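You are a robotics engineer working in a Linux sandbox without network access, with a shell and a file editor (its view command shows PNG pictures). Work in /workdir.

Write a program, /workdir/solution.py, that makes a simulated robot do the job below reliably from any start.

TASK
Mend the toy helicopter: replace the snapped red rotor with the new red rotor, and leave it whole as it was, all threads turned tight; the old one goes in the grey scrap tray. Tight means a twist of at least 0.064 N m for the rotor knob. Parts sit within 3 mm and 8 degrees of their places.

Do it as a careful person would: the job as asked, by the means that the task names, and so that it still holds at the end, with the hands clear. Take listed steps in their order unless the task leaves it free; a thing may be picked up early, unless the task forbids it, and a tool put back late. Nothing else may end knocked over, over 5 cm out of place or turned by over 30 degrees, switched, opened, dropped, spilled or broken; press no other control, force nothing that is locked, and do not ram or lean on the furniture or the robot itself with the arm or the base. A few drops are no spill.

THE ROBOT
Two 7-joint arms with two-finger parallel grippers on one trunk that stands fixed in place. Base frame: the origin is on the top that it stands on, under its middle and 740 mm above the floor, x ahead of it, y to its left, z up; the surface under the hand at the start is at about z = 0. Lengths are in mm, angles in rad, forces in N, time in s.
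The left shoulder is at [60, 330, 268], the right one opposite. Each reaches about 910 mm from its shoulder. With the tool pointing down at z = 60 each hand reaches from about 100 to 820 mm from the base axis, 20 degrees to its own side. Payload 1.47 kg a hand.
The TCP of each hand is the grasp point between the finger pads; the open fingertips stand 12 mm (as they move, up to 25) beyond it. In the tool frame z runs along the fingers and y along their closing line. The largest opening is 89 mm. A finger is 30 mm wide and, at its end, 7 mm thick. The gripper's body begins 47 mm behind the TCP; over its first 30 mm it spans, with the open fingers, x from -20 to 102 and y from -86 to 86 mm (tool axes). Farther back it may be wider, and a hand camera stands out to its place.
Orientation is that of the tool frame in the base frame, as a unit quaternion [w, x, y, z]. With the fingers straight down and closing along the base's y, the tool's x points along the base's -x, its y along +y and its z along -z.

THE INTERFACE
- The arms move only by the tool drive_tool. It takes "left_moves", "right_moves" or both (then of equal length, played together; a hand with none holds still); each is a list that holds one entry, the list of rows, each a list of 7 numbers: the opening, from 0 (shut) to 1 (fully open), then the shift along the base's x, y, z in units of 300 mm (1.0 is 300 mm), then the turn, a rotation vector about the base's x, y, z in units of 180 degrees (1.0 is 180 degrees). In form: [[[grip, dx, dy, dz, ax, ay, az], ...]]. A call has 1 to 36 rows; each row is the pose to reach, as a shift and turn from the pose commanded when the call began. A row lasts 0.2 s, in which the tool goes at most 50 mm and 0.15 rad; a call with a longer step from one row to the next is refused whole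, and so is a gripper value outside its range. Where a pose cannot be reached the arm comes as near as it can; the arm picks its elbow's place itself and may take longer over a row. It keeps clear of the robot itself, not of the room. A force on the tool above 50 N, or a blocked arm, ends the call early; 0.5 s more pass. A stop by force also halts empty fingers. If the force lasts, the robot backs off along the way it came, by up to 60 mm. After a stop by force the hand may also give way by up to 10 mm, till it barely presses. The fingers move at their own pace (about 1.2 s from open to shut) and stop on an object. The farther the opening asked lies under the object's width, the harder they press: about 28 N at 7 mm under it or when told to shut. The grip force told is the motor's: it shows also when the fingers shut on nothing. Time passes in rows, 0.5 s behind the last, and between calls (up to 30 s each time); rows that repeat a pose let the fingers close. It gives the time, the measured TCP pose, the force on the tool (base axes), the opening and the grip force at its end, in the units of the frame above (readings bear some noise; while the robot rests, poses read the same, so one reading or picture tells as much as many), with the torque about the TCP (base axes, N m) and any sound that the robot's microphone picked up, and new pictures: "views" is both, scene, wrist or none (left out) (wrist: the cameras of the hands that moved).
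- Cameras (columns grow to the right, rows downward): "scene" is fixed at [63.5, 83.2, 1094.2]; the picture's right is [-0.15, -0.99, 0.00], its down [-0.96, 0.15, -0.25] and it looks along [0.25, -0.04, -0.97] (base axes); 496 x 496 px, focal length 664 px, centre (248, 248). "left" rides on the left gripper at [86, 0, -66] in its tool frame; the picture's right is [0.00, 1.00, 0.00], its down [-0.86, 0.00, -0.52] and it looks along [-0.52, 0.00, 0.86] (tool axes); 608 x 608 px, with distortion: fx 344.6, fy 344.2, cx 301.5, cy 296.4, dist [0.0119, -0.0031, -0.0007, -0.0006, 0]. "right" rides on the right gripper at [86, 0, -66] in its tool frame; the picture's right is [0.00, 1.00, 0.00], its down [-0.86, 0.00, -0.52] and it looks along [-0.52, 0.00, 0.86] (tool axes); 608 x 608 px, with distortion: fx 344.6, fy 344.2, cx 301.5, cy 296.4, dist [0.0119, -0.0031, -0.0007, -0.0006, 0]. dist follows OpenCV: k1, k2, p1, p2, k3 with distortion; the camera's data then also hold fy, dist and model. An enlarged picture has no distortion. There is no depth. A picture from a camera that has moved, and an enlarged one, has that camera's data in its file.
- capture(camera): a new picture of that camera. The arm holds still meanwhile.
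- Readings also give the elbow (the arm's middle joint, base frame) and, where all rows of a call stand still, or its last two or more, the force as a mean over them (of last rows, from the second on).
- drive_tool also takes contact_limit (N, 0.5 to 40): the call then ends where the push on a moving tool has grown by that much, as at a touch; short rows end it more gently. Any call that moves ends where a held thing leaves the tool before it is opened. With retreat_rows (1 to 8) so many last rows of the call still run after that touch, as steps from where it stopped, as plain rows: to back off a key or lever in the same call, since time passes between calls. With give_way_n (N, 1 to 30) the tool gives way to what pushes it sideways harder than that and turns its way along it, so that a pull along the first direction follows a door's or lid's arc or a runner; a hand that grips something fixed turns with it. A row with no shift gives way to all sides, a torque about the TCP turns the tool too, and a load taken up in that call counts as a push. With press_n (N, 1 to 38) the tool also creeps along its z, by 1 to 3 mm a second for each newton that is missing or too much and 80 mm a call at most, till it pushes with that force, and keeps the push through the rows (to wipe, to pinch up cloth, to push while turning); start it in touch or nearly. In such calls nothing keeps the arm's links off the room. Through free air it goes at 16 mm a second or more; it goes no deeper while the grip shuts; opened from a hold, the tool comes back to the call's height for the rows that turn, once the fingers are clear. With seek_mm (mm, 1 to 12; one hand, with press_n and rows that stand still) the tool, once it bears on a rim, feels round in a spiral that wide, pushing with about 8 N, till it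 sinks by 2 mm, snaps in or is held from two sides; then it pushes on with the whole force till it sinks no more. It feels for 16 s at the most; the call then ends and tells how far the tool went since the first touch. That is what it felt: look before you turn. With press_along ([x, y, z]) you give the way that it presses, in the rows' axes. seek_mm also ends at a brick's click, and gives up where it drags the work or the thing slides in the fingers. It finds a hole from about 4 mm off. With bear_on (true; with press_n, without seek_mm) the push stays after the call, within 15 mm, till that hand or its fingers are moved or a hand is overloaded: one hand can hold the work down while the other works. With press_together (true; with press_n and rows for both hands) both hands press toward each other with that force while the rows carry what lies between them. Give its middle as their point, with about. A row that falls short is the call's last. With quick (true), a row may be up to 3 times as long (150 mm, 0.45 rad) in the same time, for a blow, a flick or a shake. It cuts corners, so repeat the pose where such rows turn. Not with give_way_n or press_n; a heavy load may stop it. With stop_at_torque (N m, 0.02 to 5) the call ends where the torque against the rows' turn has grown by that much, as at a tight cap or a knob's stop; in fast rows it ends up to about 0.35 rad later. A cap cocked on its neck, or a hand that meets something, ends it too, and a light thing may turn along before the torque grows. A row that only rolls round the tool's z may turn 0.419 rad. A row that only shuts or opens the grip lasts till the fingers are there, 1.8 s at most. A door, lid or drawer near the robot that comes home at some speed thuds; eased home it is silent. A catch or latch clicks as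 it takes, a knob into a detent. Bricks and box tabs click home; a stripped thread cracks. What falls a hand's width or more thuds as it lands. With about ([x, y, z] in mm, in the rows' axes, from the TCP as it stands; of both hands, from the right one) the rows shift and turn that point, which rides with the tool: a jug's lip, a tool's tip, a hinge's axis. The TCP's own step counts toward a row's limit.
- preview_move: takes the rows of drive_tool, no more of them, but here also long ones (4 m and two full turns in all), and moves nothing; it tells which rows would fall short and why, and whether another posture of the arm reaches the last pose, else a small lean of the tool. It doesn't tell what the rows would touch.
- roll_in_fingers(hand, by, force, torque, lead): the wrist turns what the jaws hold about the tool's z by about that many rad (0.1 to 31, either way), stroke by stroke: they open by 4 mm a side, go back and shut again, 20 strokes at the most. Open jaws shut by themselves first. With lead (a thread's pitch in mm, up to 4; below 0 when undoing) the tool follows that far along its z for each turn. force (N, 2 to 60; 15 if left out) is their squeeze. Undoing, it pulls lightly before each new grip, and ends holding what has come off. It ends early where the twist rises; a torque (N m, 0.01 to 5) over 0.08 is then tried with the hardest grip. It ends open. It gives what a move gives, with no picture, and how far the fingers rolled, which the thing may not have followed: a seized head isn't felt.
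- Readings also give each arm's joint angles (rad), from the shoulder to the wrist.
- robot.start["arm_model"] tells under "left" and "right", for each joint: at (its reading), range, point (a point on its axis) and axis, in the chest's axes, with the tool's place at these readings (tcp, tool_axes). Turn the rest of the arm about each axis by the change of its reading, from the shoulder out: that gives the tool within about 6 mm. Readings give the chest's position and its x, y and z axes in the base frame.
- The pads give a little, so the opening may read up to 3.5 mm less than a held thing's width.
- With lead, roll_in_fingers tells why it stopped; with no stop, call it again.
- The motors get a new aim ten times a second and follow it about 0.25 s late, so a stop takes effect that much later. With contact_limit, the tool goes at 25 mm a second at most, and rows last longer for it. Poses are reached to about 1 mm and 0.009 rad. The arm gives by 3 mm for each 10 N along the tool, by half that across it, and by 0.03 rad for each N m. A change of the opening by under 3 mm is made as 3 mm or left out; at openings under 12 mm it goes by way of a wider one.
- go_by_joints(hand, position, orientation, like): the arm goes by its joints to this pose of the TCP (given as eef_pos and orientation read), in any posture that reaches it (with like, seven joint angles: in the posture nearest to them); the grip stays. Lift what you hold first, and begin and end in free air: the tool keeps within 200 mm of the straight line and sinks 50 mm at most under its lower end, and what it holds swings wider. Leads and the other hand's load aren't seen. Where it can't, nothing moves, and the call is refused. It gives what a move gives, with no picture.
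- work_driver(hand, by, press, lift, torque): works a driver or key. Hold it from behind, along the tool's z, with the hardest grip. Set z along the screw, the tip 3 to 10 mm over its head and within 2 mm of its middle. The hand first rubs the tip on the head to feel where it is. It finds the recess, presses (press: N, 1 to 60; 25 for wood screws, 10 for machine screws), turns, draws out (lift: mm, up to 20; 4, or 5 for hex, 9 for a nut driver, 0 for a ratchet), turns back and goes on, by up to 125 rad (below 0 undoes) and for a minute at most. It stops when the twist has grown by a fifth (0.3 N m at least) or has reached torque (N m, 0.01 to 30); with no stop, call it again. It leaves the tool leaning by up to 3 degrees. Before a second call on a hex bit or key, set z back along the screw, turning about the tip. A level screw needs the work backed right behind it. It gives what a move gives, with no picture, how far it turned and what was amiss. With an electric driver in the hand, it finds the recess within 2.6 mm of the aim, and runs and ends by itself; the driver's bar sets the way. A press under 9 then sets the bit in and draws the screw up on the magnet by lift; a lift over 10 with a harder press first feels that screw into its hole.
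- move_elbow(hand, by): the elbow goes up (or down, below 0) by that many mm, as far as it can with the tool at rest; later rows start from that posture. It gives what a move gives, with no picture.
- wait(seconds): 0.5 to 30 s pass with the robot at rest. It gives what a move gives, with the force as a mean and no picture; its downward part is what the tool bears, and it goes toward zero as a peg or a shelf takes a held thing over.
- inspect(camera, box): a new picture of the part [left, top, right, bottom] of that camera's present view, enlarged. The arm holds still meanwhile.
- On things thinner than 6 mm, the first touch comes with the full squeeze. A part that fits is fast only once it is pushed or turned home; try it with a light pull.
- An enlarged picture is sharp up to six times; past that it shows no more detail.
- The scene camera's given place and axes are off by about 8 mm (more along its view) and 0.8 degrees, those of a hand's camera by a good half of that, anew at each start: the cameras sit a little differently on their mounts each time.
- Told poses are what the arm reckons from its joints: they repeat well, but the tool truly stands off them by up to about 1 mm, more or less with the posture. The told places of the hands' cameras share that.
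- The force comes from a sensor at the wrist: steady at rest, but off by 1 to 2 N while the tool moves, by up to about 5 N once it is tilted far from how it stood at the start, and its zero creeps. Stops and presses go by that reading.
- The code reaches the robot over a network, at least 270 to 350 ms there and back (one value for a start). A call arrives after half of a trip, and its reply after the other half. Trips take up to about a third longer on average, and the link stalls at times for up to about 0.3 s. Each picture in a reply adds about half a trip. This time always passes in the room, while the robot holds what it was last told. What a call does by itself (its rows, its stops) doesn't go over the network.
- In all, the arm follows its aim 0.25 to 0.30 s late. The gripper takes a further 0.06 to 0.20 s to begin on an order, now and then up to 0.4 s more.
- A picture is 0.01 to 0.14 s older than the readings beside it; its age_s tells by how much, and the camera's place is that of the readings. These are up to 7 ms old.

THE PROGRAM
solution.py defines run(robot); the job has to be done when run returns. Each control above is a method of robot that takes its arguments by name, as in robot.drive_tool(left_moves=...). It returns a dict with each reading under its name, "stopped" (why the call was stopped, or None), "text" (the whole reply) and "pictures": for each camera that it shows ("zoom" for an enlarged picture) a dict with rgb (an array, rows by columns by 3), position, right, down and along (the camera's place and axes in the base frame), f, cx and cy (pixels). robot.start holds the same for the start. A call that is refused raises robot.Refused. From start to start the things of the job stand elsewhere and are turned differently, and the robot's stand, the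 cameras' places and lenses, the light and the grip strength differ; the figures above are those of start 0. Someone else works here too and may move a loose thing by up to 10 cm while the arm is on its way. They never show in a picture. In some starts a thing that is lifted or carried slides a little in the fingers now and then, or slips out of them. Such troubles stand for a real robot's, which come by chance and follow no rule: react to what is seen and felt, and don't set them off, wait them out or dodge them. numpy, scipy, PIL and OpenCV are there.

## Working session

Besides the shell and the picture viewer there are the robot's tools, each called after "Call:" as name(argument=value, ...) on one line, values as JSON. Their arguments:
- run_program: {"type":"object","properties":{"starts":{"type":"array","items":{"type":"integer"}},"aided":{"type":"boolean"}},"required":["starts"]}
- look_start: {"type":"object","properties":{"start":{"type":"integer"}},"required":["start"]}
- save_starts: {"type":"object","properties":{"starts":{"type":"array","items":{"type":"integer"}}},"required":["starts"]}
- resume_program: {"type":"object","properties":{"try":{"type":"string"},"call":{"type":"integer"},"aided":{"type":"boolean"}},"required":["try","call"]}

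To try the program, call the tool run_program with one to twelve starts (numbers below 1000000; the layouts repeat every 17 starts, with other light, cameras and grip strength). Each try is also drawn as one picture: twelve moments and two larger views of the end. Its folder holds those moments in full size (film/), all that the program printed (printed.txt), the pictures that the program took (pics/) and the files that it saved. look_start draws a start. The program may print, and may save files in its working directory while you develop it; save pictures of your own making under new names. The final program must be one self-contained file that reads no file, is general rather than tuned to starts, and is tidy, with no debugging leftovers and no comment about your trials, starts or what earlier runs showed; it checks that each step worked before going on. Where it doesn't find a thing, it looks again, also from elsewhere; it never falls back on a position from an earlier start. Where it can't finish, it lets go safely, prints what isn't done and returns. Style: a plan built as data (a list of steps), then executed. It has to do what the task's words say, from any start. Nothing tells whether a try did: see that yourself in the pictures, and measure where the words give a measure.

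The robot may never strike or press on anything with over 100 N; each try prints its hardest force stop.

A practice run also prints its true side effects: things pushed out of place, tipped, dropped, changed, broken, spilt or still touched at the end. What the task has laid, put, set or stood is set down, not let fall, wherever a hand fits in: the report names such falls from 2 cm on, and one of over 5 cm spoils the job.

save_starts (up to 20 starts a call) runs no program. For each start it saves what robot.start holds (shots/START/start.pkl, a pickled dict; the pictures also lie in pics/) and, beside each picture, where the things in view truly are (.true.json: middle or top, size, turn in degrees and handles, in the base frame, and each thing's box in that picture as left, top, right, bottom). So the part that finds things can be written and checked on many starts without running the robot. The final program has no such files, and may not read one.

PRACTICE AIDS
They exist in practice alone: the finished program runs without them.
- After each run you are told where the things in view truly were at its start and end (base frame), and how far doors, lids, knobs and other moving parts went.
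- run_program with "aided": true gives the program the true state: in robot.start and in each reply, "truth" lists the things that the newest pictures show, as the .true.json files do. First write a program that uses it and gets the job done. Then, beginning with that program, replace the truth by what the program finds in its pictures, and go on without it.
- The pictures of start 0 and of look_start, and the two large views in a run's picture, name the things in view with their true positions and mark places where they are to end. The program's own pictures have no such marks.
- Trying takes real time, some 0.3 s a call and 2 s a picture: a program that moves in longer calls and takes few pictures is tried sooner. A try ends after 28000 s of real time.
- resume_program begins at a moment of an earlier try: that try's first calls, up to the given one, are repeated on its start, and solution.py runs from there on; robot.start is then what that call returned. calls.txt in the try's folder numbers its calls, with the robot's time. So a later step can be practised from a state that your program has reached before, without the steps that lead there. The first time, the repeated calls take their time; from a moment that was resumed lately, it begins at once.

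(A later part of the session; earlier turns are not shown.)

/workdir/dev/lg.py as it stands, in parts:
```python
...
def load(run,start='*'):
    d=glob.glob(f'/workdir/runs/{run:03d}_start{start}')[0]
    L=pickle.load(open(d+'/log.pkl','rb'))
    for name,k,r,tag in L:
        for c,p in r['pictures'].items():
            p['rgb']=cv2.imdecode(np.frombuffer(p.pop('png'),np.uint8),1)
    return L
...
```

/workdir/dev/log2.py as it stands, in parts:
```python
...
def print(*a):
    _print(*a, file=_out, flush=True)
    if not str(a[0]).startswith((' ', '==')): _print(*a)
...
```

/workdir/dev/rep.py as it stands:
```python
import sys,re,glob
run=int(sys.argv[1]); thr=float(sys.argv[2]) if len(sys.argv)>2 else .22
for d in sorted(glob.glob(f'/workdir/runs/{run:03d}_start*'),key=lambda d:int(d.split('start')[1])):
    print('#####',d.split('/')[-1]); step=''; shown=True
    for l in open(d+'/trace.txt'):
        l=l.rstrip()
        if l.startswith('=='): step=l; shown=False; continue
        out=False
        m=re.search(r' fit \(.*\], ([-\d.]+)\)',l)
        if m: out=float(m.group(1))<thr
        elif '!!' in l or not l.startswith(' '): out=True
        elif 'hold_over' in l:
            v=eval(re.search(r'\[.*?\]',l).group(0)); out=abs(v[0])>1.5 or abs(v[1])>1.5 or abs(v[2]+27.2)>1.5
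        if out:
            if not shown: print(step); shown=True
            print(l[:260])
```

Call:
run_program(starts=[27,30,32,35,36,37,38,40,41], aided=true)

```text
start 27: the program ran to its end; ended at 973 s after 527 calls; force stops 0; side effects: none; picture: runs/028_start27/film.png
truly, at the start (base frame, mm): toy helicopter middle [261.0, 186.0, 61.0], turned -73.0 degrees; new red rotor middle [345.0, -62.0, 11.0], turned -109.0 degrees; rotor spacer middle [272.0, 150.0, 88.0], turned -73.0 degrees; yellow rotor middle [272.0, 150.0, 103.0], turned 35.0 degrees; rotor knob middle [272.0, 150.0, 119.0], turned -73.0 degrees; snapped red rotor middle [262.0, 163.0, 73.0], turned -53.0 degrees; heli tray left top [362.0, 433.0, 4.0], turned -104.0 degrees; grey scrap tray middle [362.0, 433.0, 10.0], turned -104.0 degrees; cream spares tray middle [345.0, -62.0, 7.0], turned -109.0 degrees; helicopter leaflet middle [576.0, -157.0, 133.0], turned -93.0 degrees; teal painting t-shirt middle [563.0, 271.0, 37.0], its own corners (two of the hem, then the upper outer ends) [[483.0, 272.0, 2.0], [557.0, 282.0, 1.0], [612.0, 177.0, 1.0], [509.0, 354.0, 1.0]], the middle of its top edge [647.0, 257.0, 5.0], 19% lying open
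truly, at the end (base frame, mm): toy helicopter middle [261.0, 185.0, 61.0], turned -73.0 degrees; new red rotor middle [272.0, 150.0, 73.0], turned -52.0 degrees; rotor spacer middle [273.0, 150.0, 88.0], turned -58.0 degrees; yellow rotor middle [273.0, 150.0, 103.0], turned 36.0 degrees; rotor knob middle [272.0, 150.0, 119.0], turned -162.0 degrees; snapped red rotor middle [360.0, 419.0, 11.0], turned 75.0 degrees; heli tray left top [362.0, 433.0, 4.0], turned -104.0 degrees; grey scrap tray middle [362.0, 433.0, 10.0], turned -104.0 degrees; helicopter leaflet middle [576.0, -157.0, 133.0], turned -93.0 degrees; teal painting t-shirt middle [563.0, 271.0, 37.0], its own corners (two of the hem, then the upper outer ends) [[483.0, 272.0, 2.0], [557.0, 282.0, 1.0], [612.0, 177.0, 1.0], [509.0, 354.0, 1.0]], the middle of its top edge [647.0, 257.0, 5.0], 19% lying open; cream spares tray middle [345.0, -62.0, 7.0], turned -109.0 degrees
The helicopter is mended.

start 30: the program ran to its end; ended at 898 s after 496 calls; force stops 0; side effects: none; picture: runs/028_start30/film.png
truly, at the start (base frame, mm): toy helicopter middle [330.0, 130.0, 61.0], turned -69.0 degrees; new red rotor middle [306.0, -100.0, 11.0], turned -91.0 degrees; rotor spacer middle [344.0, 95.0, 88.0], turned -69.0 degrees; yellow rotor middle [344.0, 95.0, 103.0], turned 39.0 degrees; rotor knob middle [344.0, 95.0, 119.0], turned -69.0 degrees; snapped red rotor middle [334.0, 107.0, 73.0], turned -49.0 degrees; heli tray left top [321.0, 425.0, 4.0], turned -99.0 degrees; helicopter leaflet middle [536.0, -139.0, 133.0], turned -88.0 degrees; teal painting t-shirt middle [513.0, 220.0, 37.0], its own corners (two of the hem, then the upper outer ends) [[433.0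, 221.0, 2.0], [507.0, 232.0, 1.0], [562.0, 127.0, 1.0], [459.0, 303.0, 1.0]], the middle of its top edge [598.0, 207.0, 5.0], 19% lying open; grey scrap tray middle [321.0, 425.0, 10.0], turned -99.0 degrees; cream spares tray middle [306.0, -100.0, 7.0], turned -91.0 degrees
truly, at the end (base frame, mm): toy helicopter middle [328.0, 119.0, 61.0], turned -66.0 degrees; new red rotor middle [344.0, 85.0, 73.0], turned 136.0 degrees; rotor spacer middle [344.0, 85.0, 88.0], turned -34.0 degrees; yellow rotor middle [344.0, 85.0, 103.0], turned 43.0 degrees; rotor knob middle [344.0, 85.0, 119.0], turned 142.0 degrees; snapped red rotor middle [321.0, 411.0, 11.0], turned 81.0 degrees; heli tray left top [321.0, 425.0, 4.0], turned -99.0 degrees; helicopter leaflet middle [536.0, -139.0, 133.0], turned -88.0 degrees; grey scrap tray middle [321.0, 425.0, 10.0], turned -99.0 degrees; cream spares tray middle [306.0, -100.0, 7.0], turned -91.0 degrees; teal painting t-shirt middle [513.0, 220.0, 37.0], its own corners (two of the hem, then the upper outer ends) [[433.0, 221.0, 2.0], [507.0, 232.0, 1.0], [562.0, 127.0, 1.0], [459.0, 303.0, 1.0]], the middle of its top edge [598.0, 207.0, 5.0], 19% lying open
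The helicopter is mended.

start 32: the program ran to its end; ended at 964 s after 507 calls; force stops 0; side effects: none; picture: runs/028_start32/film.png
truly, at the start (base frame, mm): toy helicopter middle [167.0, 114.0, 61.0], turned -64.0 degrees; new red rotor middle [287.0, -114.0, 11.0], turned -84.0 degrees; yellow rotor middle [183.0, 81.0, 103.0], turned 44.0 degrees; rotor knob middle [183.0, 81.0, 119.0], turned -64.0 degrees; snapped red rotor middle [172.0, 91.0, 73.0], turned -44.0 degrees; heli tray left top [243.0, 477.0, 4.0], turned -64.0 degrees; helicopter leaflet middle [519.0, -70.0, 133.0], turned -88.0 degrees; grey scrap tray middle [243.0, 477.0, 10.0], turned -64.0 degrees; teal painting t-shirt middle [463.0, 271.0, 37.0], its own corners (two of the hem, then the upper outer ends) [[383.0, 272.0, 2.0], [457.0, 282.0, 1.0], [512.0, 177.0, 1.0], [409.0, 354.0, 1.0]], the middle of its top edge [547.0, 257.0, 5.0], 19% lying open; cream spares tray middle [287.0, -114.0, 7.0], turned -84.0 degrees
truly, at the end (base frame, mm): toy helicopter middle [171.0, 129.0, 61.0], turned -65.0 degrees; new red rotor middle [187.0, 95.0, 73.0], turned -43.0 degrees; rotor spacer middle [186.0, 95.0, 88.0], turned 7.0 degrees; yellow rotor middle [187.0, 95.0, 103.0], turned 45.0 degrees; rotor knob middle [187.0, 95.0, 119.0], turned 131.0 degrees; snapped red rotor middle [253.0, 466.0, 11.0], turned 116.0 degrees; heli tray left top [243.0, 477.0, 4.0], turned -64.0 degrees; helicopter leaflet middle [519.0, -70.0, 133.0], turned -88.0 degrees; teal painting t-shirt middle [463.0, 271.0, 37.0], its own corners (two of the hem, then the upper outer ends) [[383.0, 272.0, 2.0], [457.0, 282.0, 1.0], [512.0, 177.0, 1.0], [409.0, 354.0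, 1.0]], the middle of its top edge [547.0, 257.0, 5.0], 19% lying open; cream spares tray middle [287.0, -114.0, 7.0], turned -84.0 degrees; grey scrap tray middle [243.0, 477.0, 10.0], turned -64.0 degrees
The helicopter is mended.

start 35: the program ran to its end; ended at 944 s after 507 calls; force stops 0; side effects: none; picture: runs/028_start35/film.png
truly, at the start (base frame, mm): toy helicopter middle [223.0, 113.0, 61.0], turned -104.0 degrees; new red rotor middle [295.0, -145.0, 11.0], turned -99.0 degrees; yellow rotor middle [214.0, 77.0, 103.0], turned 4.0 degrees; rotor knob middle [214.0, 77.0, 119.0], turned -104.0 degrees; snapped red rotor middle [212.0, 92.0, 73.0], turned -84.0 degrees; heli tray left top [275.0, 414.0, 4.0], turned -105.0 degrees; helicopter leaflet middle [534.0, -174.0, 133.0], turned -86.0 degrees; grey scrap tray middle [275.0, 414.0, 10.0], turned -105.0 degrees; teal painting t-shirt middle [513.0, 221.0, 37.0], its own corners (two of the hem, then the upper outer ends) [[433.0, 222.0, 2.0], [507.0, 232.0, 1.0], [562.0, 127.0, 1.0], [459.0, 304.0, 1.0]], the middle of its top edge [597.0, 207.0, 5.0], 19% lying open; cream spares tray middle [295.0, -145.0, 7.0], turned -99.0 degrees
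truly, at the end (base frame, mm): toy helicopter middle [229.0, 103.0, 61.0], turned -101.0 degrees; new red rotor middle [222.0, 67.0, 73.0], turned 100.0 degrees; rotor spacer middle [223.0, 66.0, 88.0], turned -57.0 degrees; yellow rotor middle [222.0, 67.0, 103.0], turned 7.0 degrees; rotor knob middle [222.0, 67.0, 119.0], turned 116.0 degrees; snapped red rotor middle [272.0, 400.0, 11.0], turned 75.0 degrees; heli tray left top [275.0, 414.0, 4.0], turned -105.0 degrees; helicopter leaflet middle [534.0, -174.0, 133.0], turned -86.0 degrees; cream spares tray middle [295.0, -145.0, 7.0], turned -99.0 degrees; grey scrap tray middle [275.0, 414.0, 10.0], turned -105.0 degrees; teal painting t-shirt middle [513.0, 221.0, 37.0], its own corners (two of the hem, then the upper outer ends) [[433.0, 222.0, 2.0], [507.0, 232.0, 1.0], [562.0, 127.0, 1.0], [459.0, 304.0, 1.0]], the middle of its top edge [597.0, 207.0, 5.0], 19% lying open
The helicopter is mended.

start 36: the program ran to its end; ended at 947 s after 519 calls; force stops 0; side effects: none; picture: runs/028_start36/film.png
truly, at the start (base frame, mm): toy helicopter middle [229.0, 83.0, 61.0], turned -143.0 degrees; new red rotor middle [334.0, -196.0, 11.0], turned -92.0 degrees; yellow rotor middle [199.0, 61.0, 103.0], turned -35.0 degrees; rotor knob middle [199.0, 61.0, 119.0], turned -143.0 degrees; snapped red rotor middle [208.0, 74.0, 73.0], turned -123.0 degrees; heli tray left top [374.0, 358.0, 4.0], turned -86.0 degrees; grey scrap tray middle [374.0, 358.0, 10.0], turned -86.0 degrees; teal painting t-shirt middle [563.0, 170.0, 37.0], its own corners (two of the hem, then the upper outer ends) [[483.0, 171.0, 2.0], [557.0, 182.0, 1.0], [612.0, 77.0, 1.0], [509.0, 253.0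, 1.0]], the middle of its top edge [647.0, 157.0, 5.0], 19% lying open; helicopter leaflet middle [562.0, -238.0, 133.0], turned -102.0 degrees; cream spares tray middle [334.0, -196.0, 7.0], turned -92.0 degrees
truly, at the end (base frame, mm): toy helicopter middle [226.0, 84.0, 61.0], turned -139.0 degrees; new red rotor middle [198.0, 59.0, 73.0], turned -121.0 degrees; rotor spacer middle [198.0, 59.0, 88.0], turned 38.0 degrees; yellow rotor middle [198.0, 59.0, 103.0], turned -34.0 degrees; rotor knob middle [198.0, 60.0, 119.0], turned 59.0 degrees; snapped red rotor middle [379.0, 343.0, 11.0], turned 94.0 degrees; heli tray left top [374.0, 358.0, 4.0], turned -86.0 degrees; helicopter leaflet middle [562.0, -238.0, 133.0], turned -102.0 degrees; cream spares tray middle [334.0, -196.0, 7.0], turned -92.0 degrees; grey scrap tray middle [374.0, 358.0, 10.0], turned -86.0 degrees; teal painting t-shirt middle [563.0, 170.0, 37.0], its own corners (two of the hem, then the upper outer ends) [[483.0, 171.0, 2.0], [557.0, 182.0, 1.0], [612.0, 77.0, 1.0], [509.0, 253.0, 1.0]], the middle of its top edge [647.0, 157.0, 5.0], 19% lying open
The helicopter is mended.

start 37: the program ran to its end; ended at 881 s after 501 calls; force stops 0; side effects: none; picture: runs/028_start37/film.png
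truly, at the start (base frame, mm): toy helicopter middle [229.0, 94.0, 61.0], turned -97.0 degrees; new red rotor middle [309.0, -196.0, 11.0], turned -88.0 degrees; yellow rotor middle [225.0, 58.0, 103.0], turned 11.0 degrees; rotor knob middle [225.0, 58.0, 119.0], turned -97.0 degrees; snapped red rotor middle [221.0, 73.0, 73.0], turned -77.0 degrees; heli tray left top [277.0, 375.0, 4.0], turned -56.0 degrees; helicopter leaflet middle [552.0, -196.0, 133.0], turned -99.0 degrees; grey scrap tray middle [277.0, 375.0, 10.0], turned -56.0 degrees; cream spares tray middle [309.0, -196.0, 7.0], turned -88.0 degrees; teal painting t-shirt middle [513.0, 220.0, 37.0], its own corners (two of the hem, then the upper outer ends) [[433.0, 221.0, 2.0], [507.0, 232.0, 1.0], [562.0, 127.0, 1.0], [459.0, 303.0, 1.0]], the middle of its top edge [598.0, 207.0, 5.0], 19% lying open
truly, at the end (base frame, mm): toy helicopter middle [220.0, 92.0, 61.0], turned -94.0 degrees; new red rotor middle [218.0, 55.0, 73.0], turned -72.0 degrees; rotor spacer middle [218.0, 55.0, 88.0], turned -98.0 degrees; yellow rotor middle [218.0, 55.0, 103.0], turned 14.0 degrees; rotor knob middle [218.0, 55.0, 119.0], turned 128.0 degrees; snapped red rotor middle [273.0, 390.0, 11.0], turned -56.0 degrees; heli tray left top [277.0, 375.0, 4.0], turned -56.0 degrees; helicopter leaflet middle [552.0, -196.0, 133.0], turned -99.0 degrees; cream spares tray middle [309.0, -196.0, 7.0], turned -88.0 degrees; teal painting t-shirt middle [513.0, 220.0, 37.0], its own corners (two of the hem, then the upper outer ends) [[433.0, 221.0, 2.0], [507.0, 232.0, 1.0], [562.0, 127.0, 1.0], [459.0, 303.0, 1.0]], the middle of its top edge [598.0, 207.0, 5.0], 19% lying open; grey scrap tray middle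 [277.0, 375.0, 10.0], turned -56.0 degrees
The helicopter is mended.

start 38: the program ran to its end; ended at 985 s after 534 calls; force stops 0; side effects: none; picture: runs/028_start38/film.png
truly, at the start (base frame, mm): toy helicopter middle [285.0, 151.0, 61.0], turned -141.0 degrees; new red rotor middle [363.0, -134.0, 11.0], turned -89.0 degrees; yellow rotor middle [256.0, 128.0, 103.0], turned -33.0 degrees; rotor knob middle [256.0, 128.0, 119.0], turned -141.0 degrees; snapped red rotor middle [264.0, 141.0, 73.0], turned -121.0 degrees; heli tray left top [344.0, 447.0, 4.0], turned -93.0 degrees; helicopter leaflet middle [597.0, -65.0, 133.0], turned -86.0 degrees; grey scrap tray middle [344.0, 447.0, 10.0], turned -93.0 degrees; teal painting t-shirt middle [563.0, 270.0, 37.0], its own corners (two of the hem, then the upper outer ends) [[483.0, 271.0, 2.0], [557.0, 282.0, 1.0], [612.0, 177.0, 1.0], [509.0, 353.0, 1.0]], the middle of its top edge [648.0, 257.0, 5.0], 19% lying open; cream spares tray middle [363.0, -134.0, 7.0], turned -89.0 degrees
truly, at the end (base frame, mm): toy helicopter middle [285.0, 152.0, 61.0], turned -141.0 degrees; new red rotor middle [256.0, 128.0, 73.0], turned -119.0 degrees; rotor spacer middle [256.0, 128.0, 88.0], turned 101.0 degrees; yellow rotor middle [257.0, 128.0, 103.0], turned -31.0 degrees; rotor knob middle [256.0, 128.0, 119.0], turned 20.0 degrees; snapped red rotor middle [346.0, 432.0, 11.0], turned 87.0 degrees; heli tray left top [344.0, 447.0, 4.0], turned -93.0 degrees; grey scrap tray middle [344.0, 447.0, 10.0], turned -93.0 degrees; cream spares tray middle [363.0, -134.0, 7.0], turned -89.0 degrees; teal painting t-shirt middle [563.0, 270.0, 37.0], its own corners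 (two of the hem, then the upper outer ends) [[483.0, 271.0, 2.0], [557.0, 282.0, 1.0], [612.0, 177.0, 1.0], [509.0, 353.0, 1.0]], the middle of its top edge [648.0, 257.0, 5.0], 19% lying open; helicopter leaflet middle [597.0, -65.0, 133.0], turned -86.0 degrees
The helicopter is mended.

start 40: the program ran to its end; ended at 959 s after 525 calls; force stops 0; side effects: none; picture: runs/028_start40/film.png
truly, at the start (base frame, mm): toy helicopter middle [262.0, 130.0, 61.0], turned -94.0 degrees; new red rotor middle [248.0, -143.0, 11.0], turned -90.0 degrees; yellow rotor middle [259.0, 93.0, 103.0], turned 14.0 degrees; rotor knob middle [259.0, 93.0, 119.0], turned -94.0 degrees; snapped red rotor middle [255.0, 108.0, 73.0], turned -74.0 degrees; heli tray left top [269.0, 405.0, 4.0], turned -101.0 degrees; teal painting t-shirt middle [463.0, 271.0, 37.0], its own corners (two of the hem, then the upper outer ends) [[383.0, 272.0, 2.0], [457.0, 282.0, 1.0], [512.0, 177.0, 1.0], [409.0, 354.0, 1.0]], the middle of its top edge [547.0, 257.0, 5.0], 19% lying open; grey scrap tray middle [269.0, 405.0, 10.0], turned -101.0 degrees; helicopter leaflet middle [496.0, -154.0, 133.0], turned -87.0 degrees; cream spares tray middle [248.0, -143.0, 7.0], turned -90.0 degrees
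truly, at the end (base frame, mm): toy helicopter middle [261.0, 130.0, 61.0], turned -94.0 degrees; new red rotor middle [258.0, 93.0, 73.0], turned -72.0 degrees; rotor spacer middle [259.0, 93.0, 88.0], turned -95.0 degrees; yellow rotor middle [259.0, 93.0, 103.0], turned 14.0 degrees; rotor knob middle [258.0, 93.0, 119.0], turned 116.0 degrees; snapped red rotor middle [268.0, 390.0, 11.0], turned 79.0 degrees; heli tray left top [269.0, 405.0, 4.0], turned -101.0 degrees; helicopter leaflet middle [496.0, -154.0, 133.0], turned -87.0 degrees; teal painting t-shirt middle [463.0, 271.0, 37.0], its own corners (two of the hem, then the upper outer ends) [[383.0, 272.0, 2.0], [457.0, 282.0, 1.0], [512.0, 177.0, 1.0], [409.0, 354.0, 1.0]], the middle of its top edge [547.0, 257.0, 5.0], 19% lying open; cream spares tray middle [248.0, -143.0, 7.0], turned -90.0 degrees; grey scrap tray middle [269.0, 405.0, 10.0], turned -101.0 degrees
The helicopter is mended.

start 41: the program ran to its end; ended at 873 s after 474 calls; force stops 0; side effects: none; picture: runs/028_start41/film.png
truly, at the start (base frame, mm): toy helicopter middle [204.0, -175.0, 61.0], turned -107.0 degrees; new red rotor middle [236.0, -415.0, 11.0], turned -112.0 degrees; rotor spacer middle [194.0, -210.0, 88.0], turned -107.0 degrees; yellow rotor middle [194.0, -210.0, 103.0], turned 1.0 degrees; rotor knob middle [194.0, -210.0, 119.0], turned -107.0 degrees; snapped red rotor middle [193.0, -194.0, 73.0], turned -87.0 degrees; helicopter leaflet middle [503.0, -425.0, 133.0], turned -90.0 degrees; teal painting t-shirt middle [463.0, -29.0, 37.0], its own corners (two of the hem, then the upper outer ends) [[383.0, -28.0, 2.0], [457.0, -18.0, 1.0], [512.0, -123.0,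 1.0], [409.0, 54.0, 1.0]], the middle of its top edge [547.0, -43.0, 5.0], 19% lying open; cream spares tray middle [236.0, -415.0, 7.0], turned -112.0 degrees; grey scrap tray middle [199.0, 146.0, 10.0], turned -78.0 degrees
truly, at the end (base frame, mm): toy helicopter middle [194.0, -155.0, 61.0], turned -98.0 degrees; new red rotor middle [189.0, -192.0, 73.0], turned 104.0 degrees; rotor spacer middle [189.0, -192.0, 88.0], turned -97.0 degrees; yellow rotor middle [188.0, -192.0, 103.0], turned 10.0 degrees; rotor knob middle [189.0, -192.0, 119.0], turned 106.0 degrees; snapped red rotor middle [201.0, 161.0, 11.0], turned -78.0 degrees; heli tray left top [199.0, 146.0, 4.0], turned -78.0 degrees; helicopter leaflet middle [503.0, -425.0, 133.0], turned -90.0 degrees; cream spares tray middle [236.0, -415.0, 7.0], turned -112.0 degrees; teal painting t-shirt middle [463.0, -29.0, 37.0], its own corners (two of the hem, then the upper outer ends) [[383.0, -28.0, 2.0], [457.0, -18.0, 1.0], [512.0, -123.0, 1.0], [409.0, 54.0, 1.0]], the middle of its top edge [547.0, -43.0, 5.0], 19% lying open
The helicopter is mended.
```

```bash
cd /workdir/dev; python3 rep.py 28 0.2 | cut -c1-110 | grep -v 'move the hand clear\|is mended\|hold_over\|^==' ; cat > mv.py <<'E'
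import sys,pickle,glob,math
for run in map(int,sys.argv[1:]):
  for d in sorted(glob.glob(f'/workdir/runs/{run:03d}_start*')):
    try: L=pickle.load(open(d+'/log.pkl','rb'))
    except Exception: continue
    last={}
    for i,(n,k,r,t) in enumerate(L):
        for x in r.get('truth',[]):
            c=x['centre']; p=last.get(x['name'])
            if p and p[0][2]<(70 if 'heli' in x['name'] else 40) and abs(c[2]-p[0][2])<6 and math.dist(c[:2],p[0][:2])>22 and 'rotor' in x['name']+'rotor' and ('rotor' not in x['name'] or i-p[2]<400):
                print(d[-11:],i,x['name'],[int(v) for v in p[0]],'->',[int(v) for v in c],'d %.0f'%math.dist(c[:2],p[0][:2]),'dyaw %.0f'%(x['yaw']-p[1]),'rR %.0f r0 %.0f'%(math.hypot(c[0]-60,c[1]+330),math.hypot(*c[:2])),t.split(':')[0][:22])
            last[x['name']]=(c,x['yaw'],i)
E
python3 mv.py 15 17 21 22 27 28 | grep -v 'toy heli\|tray left'; python3 st.py 28 | cut -c1-200
```

```text
##### 028_start27
##### 028_start30
##### 028_start32
##### 028_start35
##### 028_start36
##### 028_start37
##### 028_start38
##### 028_start40
##### 028_start41
028_start27 new z-28.8 dz-0.5 dx-1.2 F0 | spa z-27.4 dz-0.6 dx-1.5 F0 | yel z-28.1 dz-0.1 dx-1.1 F0 | kno z-28.1 dz-0.5 dx+0.9 F4
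028_start30 new z-27.1 dz-0.6 dx-1.1 F0 | spa z-27.1 dz-0.7 dx-1.0 F0 | yel z-27.8 dz-0.1 dx-0.4 F0 | kno z-27.2 dz+0.0 dx-0.2 F6
028_start32 new z-27.1 dz-0.2 dx-0.1 F-0 | spa z-26.8 dz-0.5 dx+0.3 F0 | yel z-26.1 dz-2.2 dx+0.3 F3 | kno z-24.4 dz-0.2 dx-0.9 F5
028_start35 new z-24.3 dz-0.4 dx-1.1 F-0 | spa z-27.5 dz-0.7 dx-0.4 F0 | yel z-24.8 dz+1.0 dx+0.5 F0 | kno z-27.5 dz-0.1 dx+0.1 F4
028_start36 new z-26.8 dz-0.1 dx-0.4 F1 | spa z-27.2 dz-1.2 dx-0.3 F6 | yel z-27.5 dz-0.1 dx-0.5 F2 | kno z-26.8 dz+0.3 dx+0.5 F7
028_start37 new z-27.1 dz-0.7 dx-0.6 F0 | spa z-27.1 dz-0.3 dx-0.7 F0 | yel z-26.5 dz+0.3 dx-0.1 F0 | kno z-27.5 dz-0.3 dx+0.6 F4
028_start38 new z-26.9 dz-0.5 dx+0.6 F0 | spa z-26.7 dz-0.9 dx-0.7 F0 | yel z-27.6 dz-0.6 dx-0.3 F0 | kno z-27.8 dz+0.1 dx-0.6 F6
028_start40 new z-27.5 dz-0.9 dx-0.5 F-0 | spa z-27.3 dz+0.0 dx-1.4 F0 | yel z-27.0 dz+0.0 dx-0.2 F0 | kno z-27.4 dz-0.1 dx+0.2 F5
028_start41 new z-27.1 dz-0.1 dx+0.2 F1 | spa z-27.3 dz+0.0 dx-0.2 F0 | yel z-26.7 dz+0.4 dx+0.7 F0 | kno z-28.0 dz+0.3 dx-0.3 F9Traceback (most recent call last):
  File "/workdir/dev/mv.py", line 9, in <module>
    c=x['centre']; p=last.get(x['name'])
      ~^^^^^^^^^^
KeyError: 'centre'
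```

```bash
cd /workdir && cp dev/sol.py solution.py && wc -l solution.py && sed -n 1,420p solution.py
```

```text
1249 solution.py
"""Mend the toy helicopter: swap the snapped red rotor for the new one.

Lengths are in mm, angles in rad, forces in N and torques in N m, all in the base frame.
The place of a part is the middle of its underside.
"""
import math
from dataclasses import dataclass, field

import cv2
import numpy as np
from scipy.optimize import least_squares, minimize
from scipy.spatial.transform import Rotation

deg = math.radians
UP = np.array([0.0, 0.0, 1.0])


class Trouble(Exception):
    """A step has not worked."""


def wrap(angle, period=2 * math.pi):
    return (angle + period / 2) % period - period / 2


def heading(angle):
    return np.array([math.cos(angle), math.sin(angle), 0.0])


def at_height(point, z):
    return np.array([point[0], point[1], z], float)


def apart(a, b):
    """Distance as seen from above."""
    return math.hypot(a[0] - b[0], a[1] - b[1])


def turned(yaw):
    return Rotation.from_rotvec(yaw * UP).as_matrix()


def ramp(value, low, high):
    return np.clip((value - low) / (high - low), 0, 1)


# ---------------------------------------------------------------- the toy

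def bush(radius, height):
    """Half section, as (radius, height) corners, of a ring with chamfered edges."""
    return [(radius - 0.6, 0), (radius, 0.6), (radius, height - 0.6), (radius - 0.6, height),
            (4.3, height), (3.5, height - 0.8), (3.5, 0)]


def mast(tip):
    """Half section of the mast, up to its tip at that height."""
    return [(0, 0), (3, 0), (3, tip - 12.9), (3, tip - 1.6), (2, tip), (0, tip)]


HUB = bush(11, 14)
SPACER = bush(9, 16)
KNOB = [(0, 0.4), (14.1, 0.4), (14.1, 12.5), (12.7, 15), (0, 15)]
BOSS = [(0, 0), (12.4, 0), (10.1, 8), (0, 8)]
MAST_TIP = 121.2
THREAD_START = 117.4    # the knob's height when it is about to come off
THREAD_PITCH = 1.0
KNOB_HOME = 111
TIGHT = 0.064
WEIGHT = 1.3            # of the whole helicopter
BLADE_HEIGHT = 7
TRAY_FLOOR = 4
TRAY_INSIDE = np.array([115, 65])


# ---------------------------------------------------------------- pictures

def sample(image, uv):
    """The image's values at the pixel positions uv; zero outside of it."""
    flat = np.ascontiguousarray(uv, np.float32).reshape(-1, 2)
    padded = np.vstack([flat, np.zeros((-len(flat) % 1024, 2), np.float32)])
    values = cv2.remap(image, padded.reshape(-1, 1024, 2), None, cv2.INTER_LINEAR)
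    return values.reshape(len(padded), -1)[:len(flat)].reshape(uv.shape[:-1] + image.shape[2:])


class Camera:
    """A camera as told, corrected by its mount error (shift and turn in its own axes)."""

    def __init__(self, data, mount):
        told = np.column_stack([data["right"], data["down"], data["along"]])
        told = Rotation.from_matrix(told).as_matrix()
        self.data = data
        self.eye = np.asarray(data["position"], float) + told @ mount[:3]
        self.axes = told @ Rotation.from_rotvec(mount[3:]).as_matrix()
        self.focal = np.array([data["f"], data.get("fy", data["f"])])
        self.centre = np.array([data["cx"], data["cy"]]) - 0.5
        self.distortion = np.asarray(data.get("dist", np.zeros(5)), float)

    def project(self, points):
        local = (np.asarray(points, float) - self.eye) @ self.axes
        depth = np.maximum(local[..., 2], 1.0)
        x, y = np.clip(local[..., 0] / depth, -2, 2), np.clip(local[..., 1] / depth, -2, 2)
        if self.distortion.any():
            k1, k2, p1, p2, k3 = self.distortion
            r2 = x * x + y * y
            radial = 1 + r2 * (k1 + r2 * (k2 + r2 * k3))
            x, y = (x * radial + 2 * p1 * x * y + p2 * (r2 + 2 * x * x),
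                    y * radial + p1 * (r2 + 2 * y * y) + 2 * p2 * x * y)
        return np.stack([x, y], -1) * self.focal + self.centre

    def pixels_per_mm(self, point):
        return self.focal[0] / max((point - self.eye) @ self.axes[:, 2], 1.0)

    def slide(self, point, z):
        """The point at height z that is seen in the same pixel."""
        return self.eye + (point - self.eye) * (z - self.eye[2]) / (point[2] - self.eye[2])


class View(Camera):
    """A picture with its camera. Works on log brightness, so that shade matters little."""

    def __init__(self, picture, mount):
        super().__init__(picture, mount)
        self.log = np.log(picture["rgb"].astype(np.float32) + 14)
        self.colours = {}

    def slopes(self, sigma):
        """How the brightness changes to the right and downward, seen with a blur of sigma pixels."""
        sigma = max(float(sigma), 0.8)
        smooth = cv2.GaussianBlur(self.log, (0, 0), sigma)
        return [cv2.Sobel(smooth, cv2.CV_32F, dx, 1 - dx, ksize=1, scale=1.25 * sigma) for dx in (1, 0)]

    def balanced(self):
        """Log red, green and blue with the colour cast taken out."""
        smooth = cv2.GaussianBlur(self.log, (0, 0), 0.7)
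        tint = (smooth - smooth[..., 1:2])[::4, ::4].reshape(-1, 3)
        pale = tint[abs(tint).max(1) < 0.35]
        cast = np.median(pale, 0) if len(pale) > 500 else np.zeros(3, np.float32)
        return np.moveaxis(smooth - cast, 2, 0)

    def colour(self, name):
        """How surely each pixel has that colour ("rim" is a dark line), from 0 to 1."""
        if name not in self.colours:
            r, g, b = self.balanced()
            grey = (r + g + b) / 3
            closed = cv2.morphologyEx(grey, cv2.MORPH_CLOSE, np.ones((17, 17), np.uint8))
            red = ramp(r - g, 0.12, 0.4) * ramp(r - g - (g - b), 0.0, 0.2)
            self.colours.update(
                red=red, not_red=1 - red,
                yellow=ramp(g - b, 0.22, 0.45) * ramp(g - b - abs(r - g), 0.0, 0.2),
                green=ramp(g - np.maximum(r, b), 0.08, 0.3),
                rim=ramp(closed - grey, 0.04, 0.25))
        return self.colours[name]

    def shows(self, points):
        """Which points lie in the part of a full picture that the fingers leave free."""
        rows, columns = self.log.shape[:2]
        u, v = np.moveaxis(self.project(points), -1, 0)
        return (u > 2) & (u < columns - 3) & (v > 2) & (v < 0.6 * rows)


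def grid(half, step):
    ticks = np.arange(-half, half + step / 2, step)
    x, y = np.meshgrid(ticks, ticks)
    return np.stack([x, y, 0 * x], -1)


# ---------------------------------------------------------------- shapes seen from afar

class Strip:
    """A level strip of one colour, as weighted points that set it off against its flanks."""

    def __init__(self, colour, start, end, half_width, z):
        start, end = np.array([*start, z], float), np.array([*end, z], float)
        length = np.linalg.norm(end - start)
        along, across = np.meshgrid(np.linspace(0, 1, int(length / 2) + 1), np.linspace(-2, 2, 17))
        side = np.cross(UP, end - start) / length * half_width
        core, flanks = np.exp(-(across / 0.7) ** 2), abs(across) >= 1.5
        self.colour, self.z = colour, z
        self.points = (start + along[..., None] * (end - start) + across[..., None] * side).reshape(-1, 3)
        self.weights = (core / core.sum() - flanks / flanks.sum()).ravel()

    def match(self, view, place, yaw):
        uv = view.project(place + self.points @ turned(yaw).T)
        return float(sample(view.colour(self.colour), uv) @ self.weights)

    def kernel(self, yaw, step, size):
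        cells = np.rint(self.points @ turned(yaw).T / step).astype(int) + size
        kernel = np.zeros((2 * size + 1, 2 * size + 1), np.float32)
        np.add.at(kernel, (cells[:, 1], cells[:, 0]), self.weights)
        return kernel


def blade(colour, side):
    return [Strip(colour, (20 * side, 0), (40 * side, 0), 9.5, BLADE_HEIGHT),
            Strip(colour, (40 * side, 0), (70 * side, 0), 9.5, BLADE_HEIGHT),
            Strip(colour, (80 * side, 0), (86 * side, 0), 8, BLADE_HEIGHT)]


WHOLE_RED = blade("red", 1) + blade("red", -1)
WHOLE_YELLOW = blade("yellow", 1) + blade("yellow", -1)
SNAPPED_RED = blade("red", 1)[:1] + blade("red", -1) + [Strip("not_red", (-75.5, -4), (-75.5, 4), 4, BLADE_HEIGHT)]
HELICOPTER = [Strip("green", (-104, 0), (-52, 0), 4.5, 50), Strip("green", (-38, 0), (-22, 0), 15, 46),
              Strip("yellow", (-89, 7), (-89, 15), 5, 50), Strip("yellow", (-89, -7), (-89, -15), 5, 50)]
TRAY = ([Strip("rim", (-100, y), (100, y), 6, 14) for y in (-67, 67)]
        + [Strip("rim", (x, -50), (x, 50), 6, 14) for x in (-117, 117)])


def blend(scores):
    """All strips of a shape should match; the worst counts most."""
    return 0.35 * np.min(scores, 0) + 0.65 * np.mean(scores, 0)


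def match(view, shape, place, yaw):
    return blend([strip.match(view, place, yaw) for strip in shape])


def refine(view, shape, place, yaw, slack=4.0):
    """The best place, yaw and score near the given ones; the place may give by about slack."""
    def cost(change):
        shifted = view.slide(place + slack * np.array([change[0], change[1], 0]), place[2] + 2 * slack * change[2])
        return 0.01 * (change[:3] ** 2).sum() - match(view, shape, shifted, yaw + change[3])

    simplex = np.vstack([np.zeros(4), np.diag([0.5, 0.5, 0.7, deg(2)])])
    best = minimize(cost, np.zeros(4), method="Nelder-Mead",
                    options=dict(initial_simplex=simplex, xatol=2e-3, fatol=1e-4))
    return place + slack * at_height(best.x, 0), yaw + best.x[3], -best.fun


def find_yaw(view, shape, place):
    """The yaw and score of a shape whose place is known."""
    yaw = max(np.arange(0, 2 * math.pi, deg(2)), key=lambda a: match(view, shape, place, a))
    return refine(view, shape, place, yaw, slack=0.7)[1:]


def find_shape(view, shape, middle, reach, allowed=None):
    """The best place, yaw and score of a shape within reach of middle and at its height."""
    step = 3.0
    size = int(max(np.linalg.norm(strip.points[:, :2], axis=1).max() for strip in shape) / step) + 2
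    area = middle + grid(step * (math.ceil(reach / step) + size), step)
    sigma = max(0.4 * step * view.pixels_per_mm(middle), 0.5)
    maps = [sample(cv2.GaussianBlur(view.colour(strip.colour), (0, 0), min(sigma, 3)),
                   view.project(area + strip.z * UP)) for strip in shape]
    usable = np.linalg.norm(area - middle, axis=-1) <= reach
    if allowed is not None:
        usable &= allowed(area)
    best, place, yaw = -2.0, middle, 0.0
    for angle in np.arange(0, 2 * math.pi, deg(4)):
        scores = [cv2.filter2D(image, -1, strip.kernel(angle, step, size), borderType=cv2.BORDER_CONSTANT)
                  for image, strip in zip(maps, shape)]
        score = np.where(usable, blend(scores), -1)
        cell = np.unravel_index(score.argmax(), score.shape)
        if score[cell] > best:
            best, place, yaw = score[cell], area[cell], angle
    return refine(view, shape, place, yaw)


# ---------------------------------------------------------------- round parts seen from near

def inside(section, r, z):
    result = np.zeros(r.shape, bool)
    for (r0, z0), (r1, z1) in zip(section, section[1:] + section[:1]):
        if z0 != z1:
            result ^= ((z0 > z) != (z1 > z)) & (r + 0.03 < r0 + (z - z0) * (r1 - r0) / (z1 - z0))
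    return result


@dataclass
class Body:
    """Solids of revolution about one axis, with blades (yaw, height) that may hide them."""
    sections: list
    least: float            # the support from which it counts as seen
    blades: list = field(default_factory=list)

    def edges(self, eye, spacing):
        """Points and directions of the edges that show from eye, all in the body's own frame."""
        points, directions = [], []
        toward, reach = math.atan2(eye[1], eye[0]), math.hypot(eye[0], eye[1])
        for section in self.sections:
            for r, z in section:
                a = np.linspace(0, 2 * math.pi, int(2 * math.pi * r / spacing), endpoint=False)
                points.append(np.column_stack([r * np.cos(a), r * np.sin(a), 0 * a + z]))
                directions.append(np.column_stack([-np.sin(a), np.cos(a), 0 * a]))
            for (r0, z0), (r1, z1) in zip(section, section[1:]):
                if 0 < r0 == r1 < reach and z1 > z0:
                    z = np.linspace(z0, z1, int(min(z1 - z0, 16) / spacing))
                    for side in (-1, 1):
                        points.append(r0 * heading(toward + side * math.acos(r0 / reach)) + z[:, None] * UP)
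                        directions.append(np.tile(UP, (len(z), 1)))
        points, directions = np.vstack(points), np.vstack(directions)
        rays = (eye - points) / np.linalg.norm(eye - points, axis=1, keepdims=True)
        probes = points[:, None] + rays[:, None] * (0.3 + 0.04 * np.arange(45)[:, None] ** 2)
        r, z = np.hypot(probes[..., 0], probes[..., 1]), probes[..., 2]
        hidden = np.any([inside(section, r, z) for section in self.sections], 0)
        for yaw, height in self.blades:
            along, across = abs(probes @ heading(yaw)), abs(probes @ heading(yaw + math.pi / 2))
            hidden |= (r > 10.4) & (along < 86) & (across < np.minimum(0.4 * along + 1, 10)) & (abs(z - height) < 3)
        keep = ~hidden.any(1)
        return points[keep], directions[keep]

    def outline(self, view, place, attitude, spacing):
        points, directions = self.edges((view.eye - place) @ attitude, spacing)
        return points @ attitude.T, directions @ attitude.T


def support(view, slopes, outline, places):
    """How well the picture's edges follow the outline at each of the places, up to 1."""
    points, directions = outline
    middle = places.mean(0)
    way = view.project(middle + points + 0.1 * directions) - view.project(middle + points)
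    du, dv = (way / (np.linalg.norm(way, axis=1, keepdims=True) + 1e-9)).astype(np.float32).T[..., None]
    uv = view.project(places[:, None] + points)
    gu, gv = (sample(slope, uv) for slope in slopes)
    across = np.sqrt(((gu * dv - gv * du) ** 2).mean(-1))
    along = np.sqrt(((gu * du + gv * dv) ** 2).mean(-1))
    return (across / (across + 0.08) - along / (along + 0.08)).mean(1)


def fit(view, body, guess, reach, depth=0.0, attitude=np.eye(3)):
    """The place and support of a body within reach of guess, and within depth along the view."""
    place = np.array(guess, float)
    for half, step, blur, spacing in ((reach, 0.8, 0.55, 1.8), (1.5, 0.25, 0.22, 1.0), (0.3, 0.075, 0.12, 0.6)):
        outline = body.outline(view, place, attitude, spacing)
        slopes = view.slopes(blur * view.pixels_per_mm(place))
        ray = place + outline[0].mean(0) - view.eye
        levels = np.linspace(-depth, depth, 2 * min(math.ceil(depth / (4 * step)), 4) + 1)
        layers = [place + level * ray / np.linalg.norm(ray) + grid(half, step).reshape(-1, 3) for level in levels]
        scores = np.concatenate([support(view, slopes, outline, layer) for layer in layers])
        place = np.vstack(layers)[scores.argmax()]
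        depth = min(depth, 6 * step)
    return place, scores.max()


def find_round(view, body, middle, reach, allowed):
    """The likeliest places of a body within reach of middle and at its height, best first."""
    found, slopes = [], view.slopes(view.pixels_per_mm(middle))
    for tile in (middle + grid(40 * math.ceil(reach / 40), 40)).reshape(-1, 3):
        places = tile + grid(20, 2).reshape(-1, 3)
        places = places[view.shows(places) & allowed(places)]
        if len(places):
            scores = support(view, slopes, body.outline(view, tile, np.eye(3), 2.5), places)
            found.append((scores.max(), places[scores.argmax()]))
    return [place for _, place in sorted(found, key=lambda entry: -entry[0])]


def solve_mount(sightings, height):
    """A camera's mount error, and the place of a point of known height, from (view, place) pairs."""
    def misfit(values):
        mount, point = values[:6], np.array([values[6], values[7], height])
        errors = []
        for view, place in sightings:
            camera, seen = Camera(view.data, mount), (place - view.eye) @ view.axes
            distance = np.linalg.norm(seen)
            error = seen - (point - camera.eye) @ camera.axes
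            depth_doubt = max(1.0, (distance / 130) ** 3)
            errors.append(error - seen * (error @ seen) / distance ** 2 * (1 - 1 / depth_doubt))
        return np.concatenate([np.ravel(errors) / 0.3, mount[:3] / 6, mount[3:] / 0.01])

    values = least_squares(misfit, [0] * 6 + list(sightings[0][1][:2])).x
    return values[:6], at_height(values[6:], height), 0.3 * abs(misfit(values)[:-6]).max()


# ---------------------------------------------------------------- free room on the table

class Room:
    """How far each point of the table lies from the sharp edges in an overview; shadows have soft ones."""

    STEP = 4

    def __init__(self, view):
        self.area = at_height(view.eye, 0) + grid(500, self.STEP)
        fine, soft = np.array(view.slopes(1.5)), np.array(view.slopes(4.5)) / 3
        strength, sharpness = (np.sqrt((slopes ** 2).mean(-1).sum(0)) for slopes in (fine, fine - soft))
        edges = (strength > 0.03) & (sharpness > 0.022)
        _, labels, sizes, _ = cv2.connectedComponentsWithStats(edges.astype(np.uint8))
        large = sizes[:, 2:4].max(1) > 20
        clutter = sample((edges & large[labels]).astype(np.float32), view.project(self.area)) > 0.1
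        free = ~clutter & view.shows(self.area)
        _, labels, sizes, _ = cv2.connectedComponentsWithStats((self.depth(free) > 10).astype(np.uint8))
        table = labels == 1 + sizes[1:, cv2.CC_STAT_AREA].argmax()
        self.distance = self.depth(table) - self.depth(~table) + 10

    def depth(self, mask):
        return cv2.distanceTransform(mask.astype(np.uint8), cv2.DIST_L2, 5) * self.STEP

    def around(self, points):
        return sample(self.distance, (points[..., :2] - self.area[0, 0, :2]) / self.STEP)


# ---------------------------------------------------------------- an arm

OPEN = 88.8
AJAR = 44               # the opening with which a part is approached
FINGER = 25.2           # the fingertips lie so far below the TCP
GRIP = FINGER + 2       # and the underside of a held part so far
CARRY = 175             # a TCP height at which a held part clears the helicopter
TOUCH = 8               # the push at which a descent is broken off
CRAMPED = 235           # nearer to its shoulder than this, the hand may not get down to the table
MOST_ROLL = deg(150)    # of the hand against the way that the arm points


class Arm:
    """An arm that points down, with its camera. It keeps track of the pose it was last told."""

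    def __init__(self, robot, hand):
        self.robot, self.hand, self.reading = robot, hand, robot.start
        self.shoulder = np.array(robot.start["arm_model"][hand]["point"][0], float)
        self.mount, self.calibrated = np.zeros(6), False
        self.opening, self.load = OPEN, None
        wrist = self.read("joint angles")[6]
        self.yaw = self.bearing(self.read("eef_pos")) + (wrist if hand == "left" else -wrist)
        self.adopt_reading()
        lens = Camera(robot.start["pictures"][hand], self.mount)
        self.lens_place, self.lens_axes = (lens.eye - self.place) @ self.attitude, self.attitude.T @ lens.axes

    def read(self, name):
        return np.array(self.reading[f"{self.hand}_{name}"], float)

    def push(self):
        return self.read("ft_force")[2]
```

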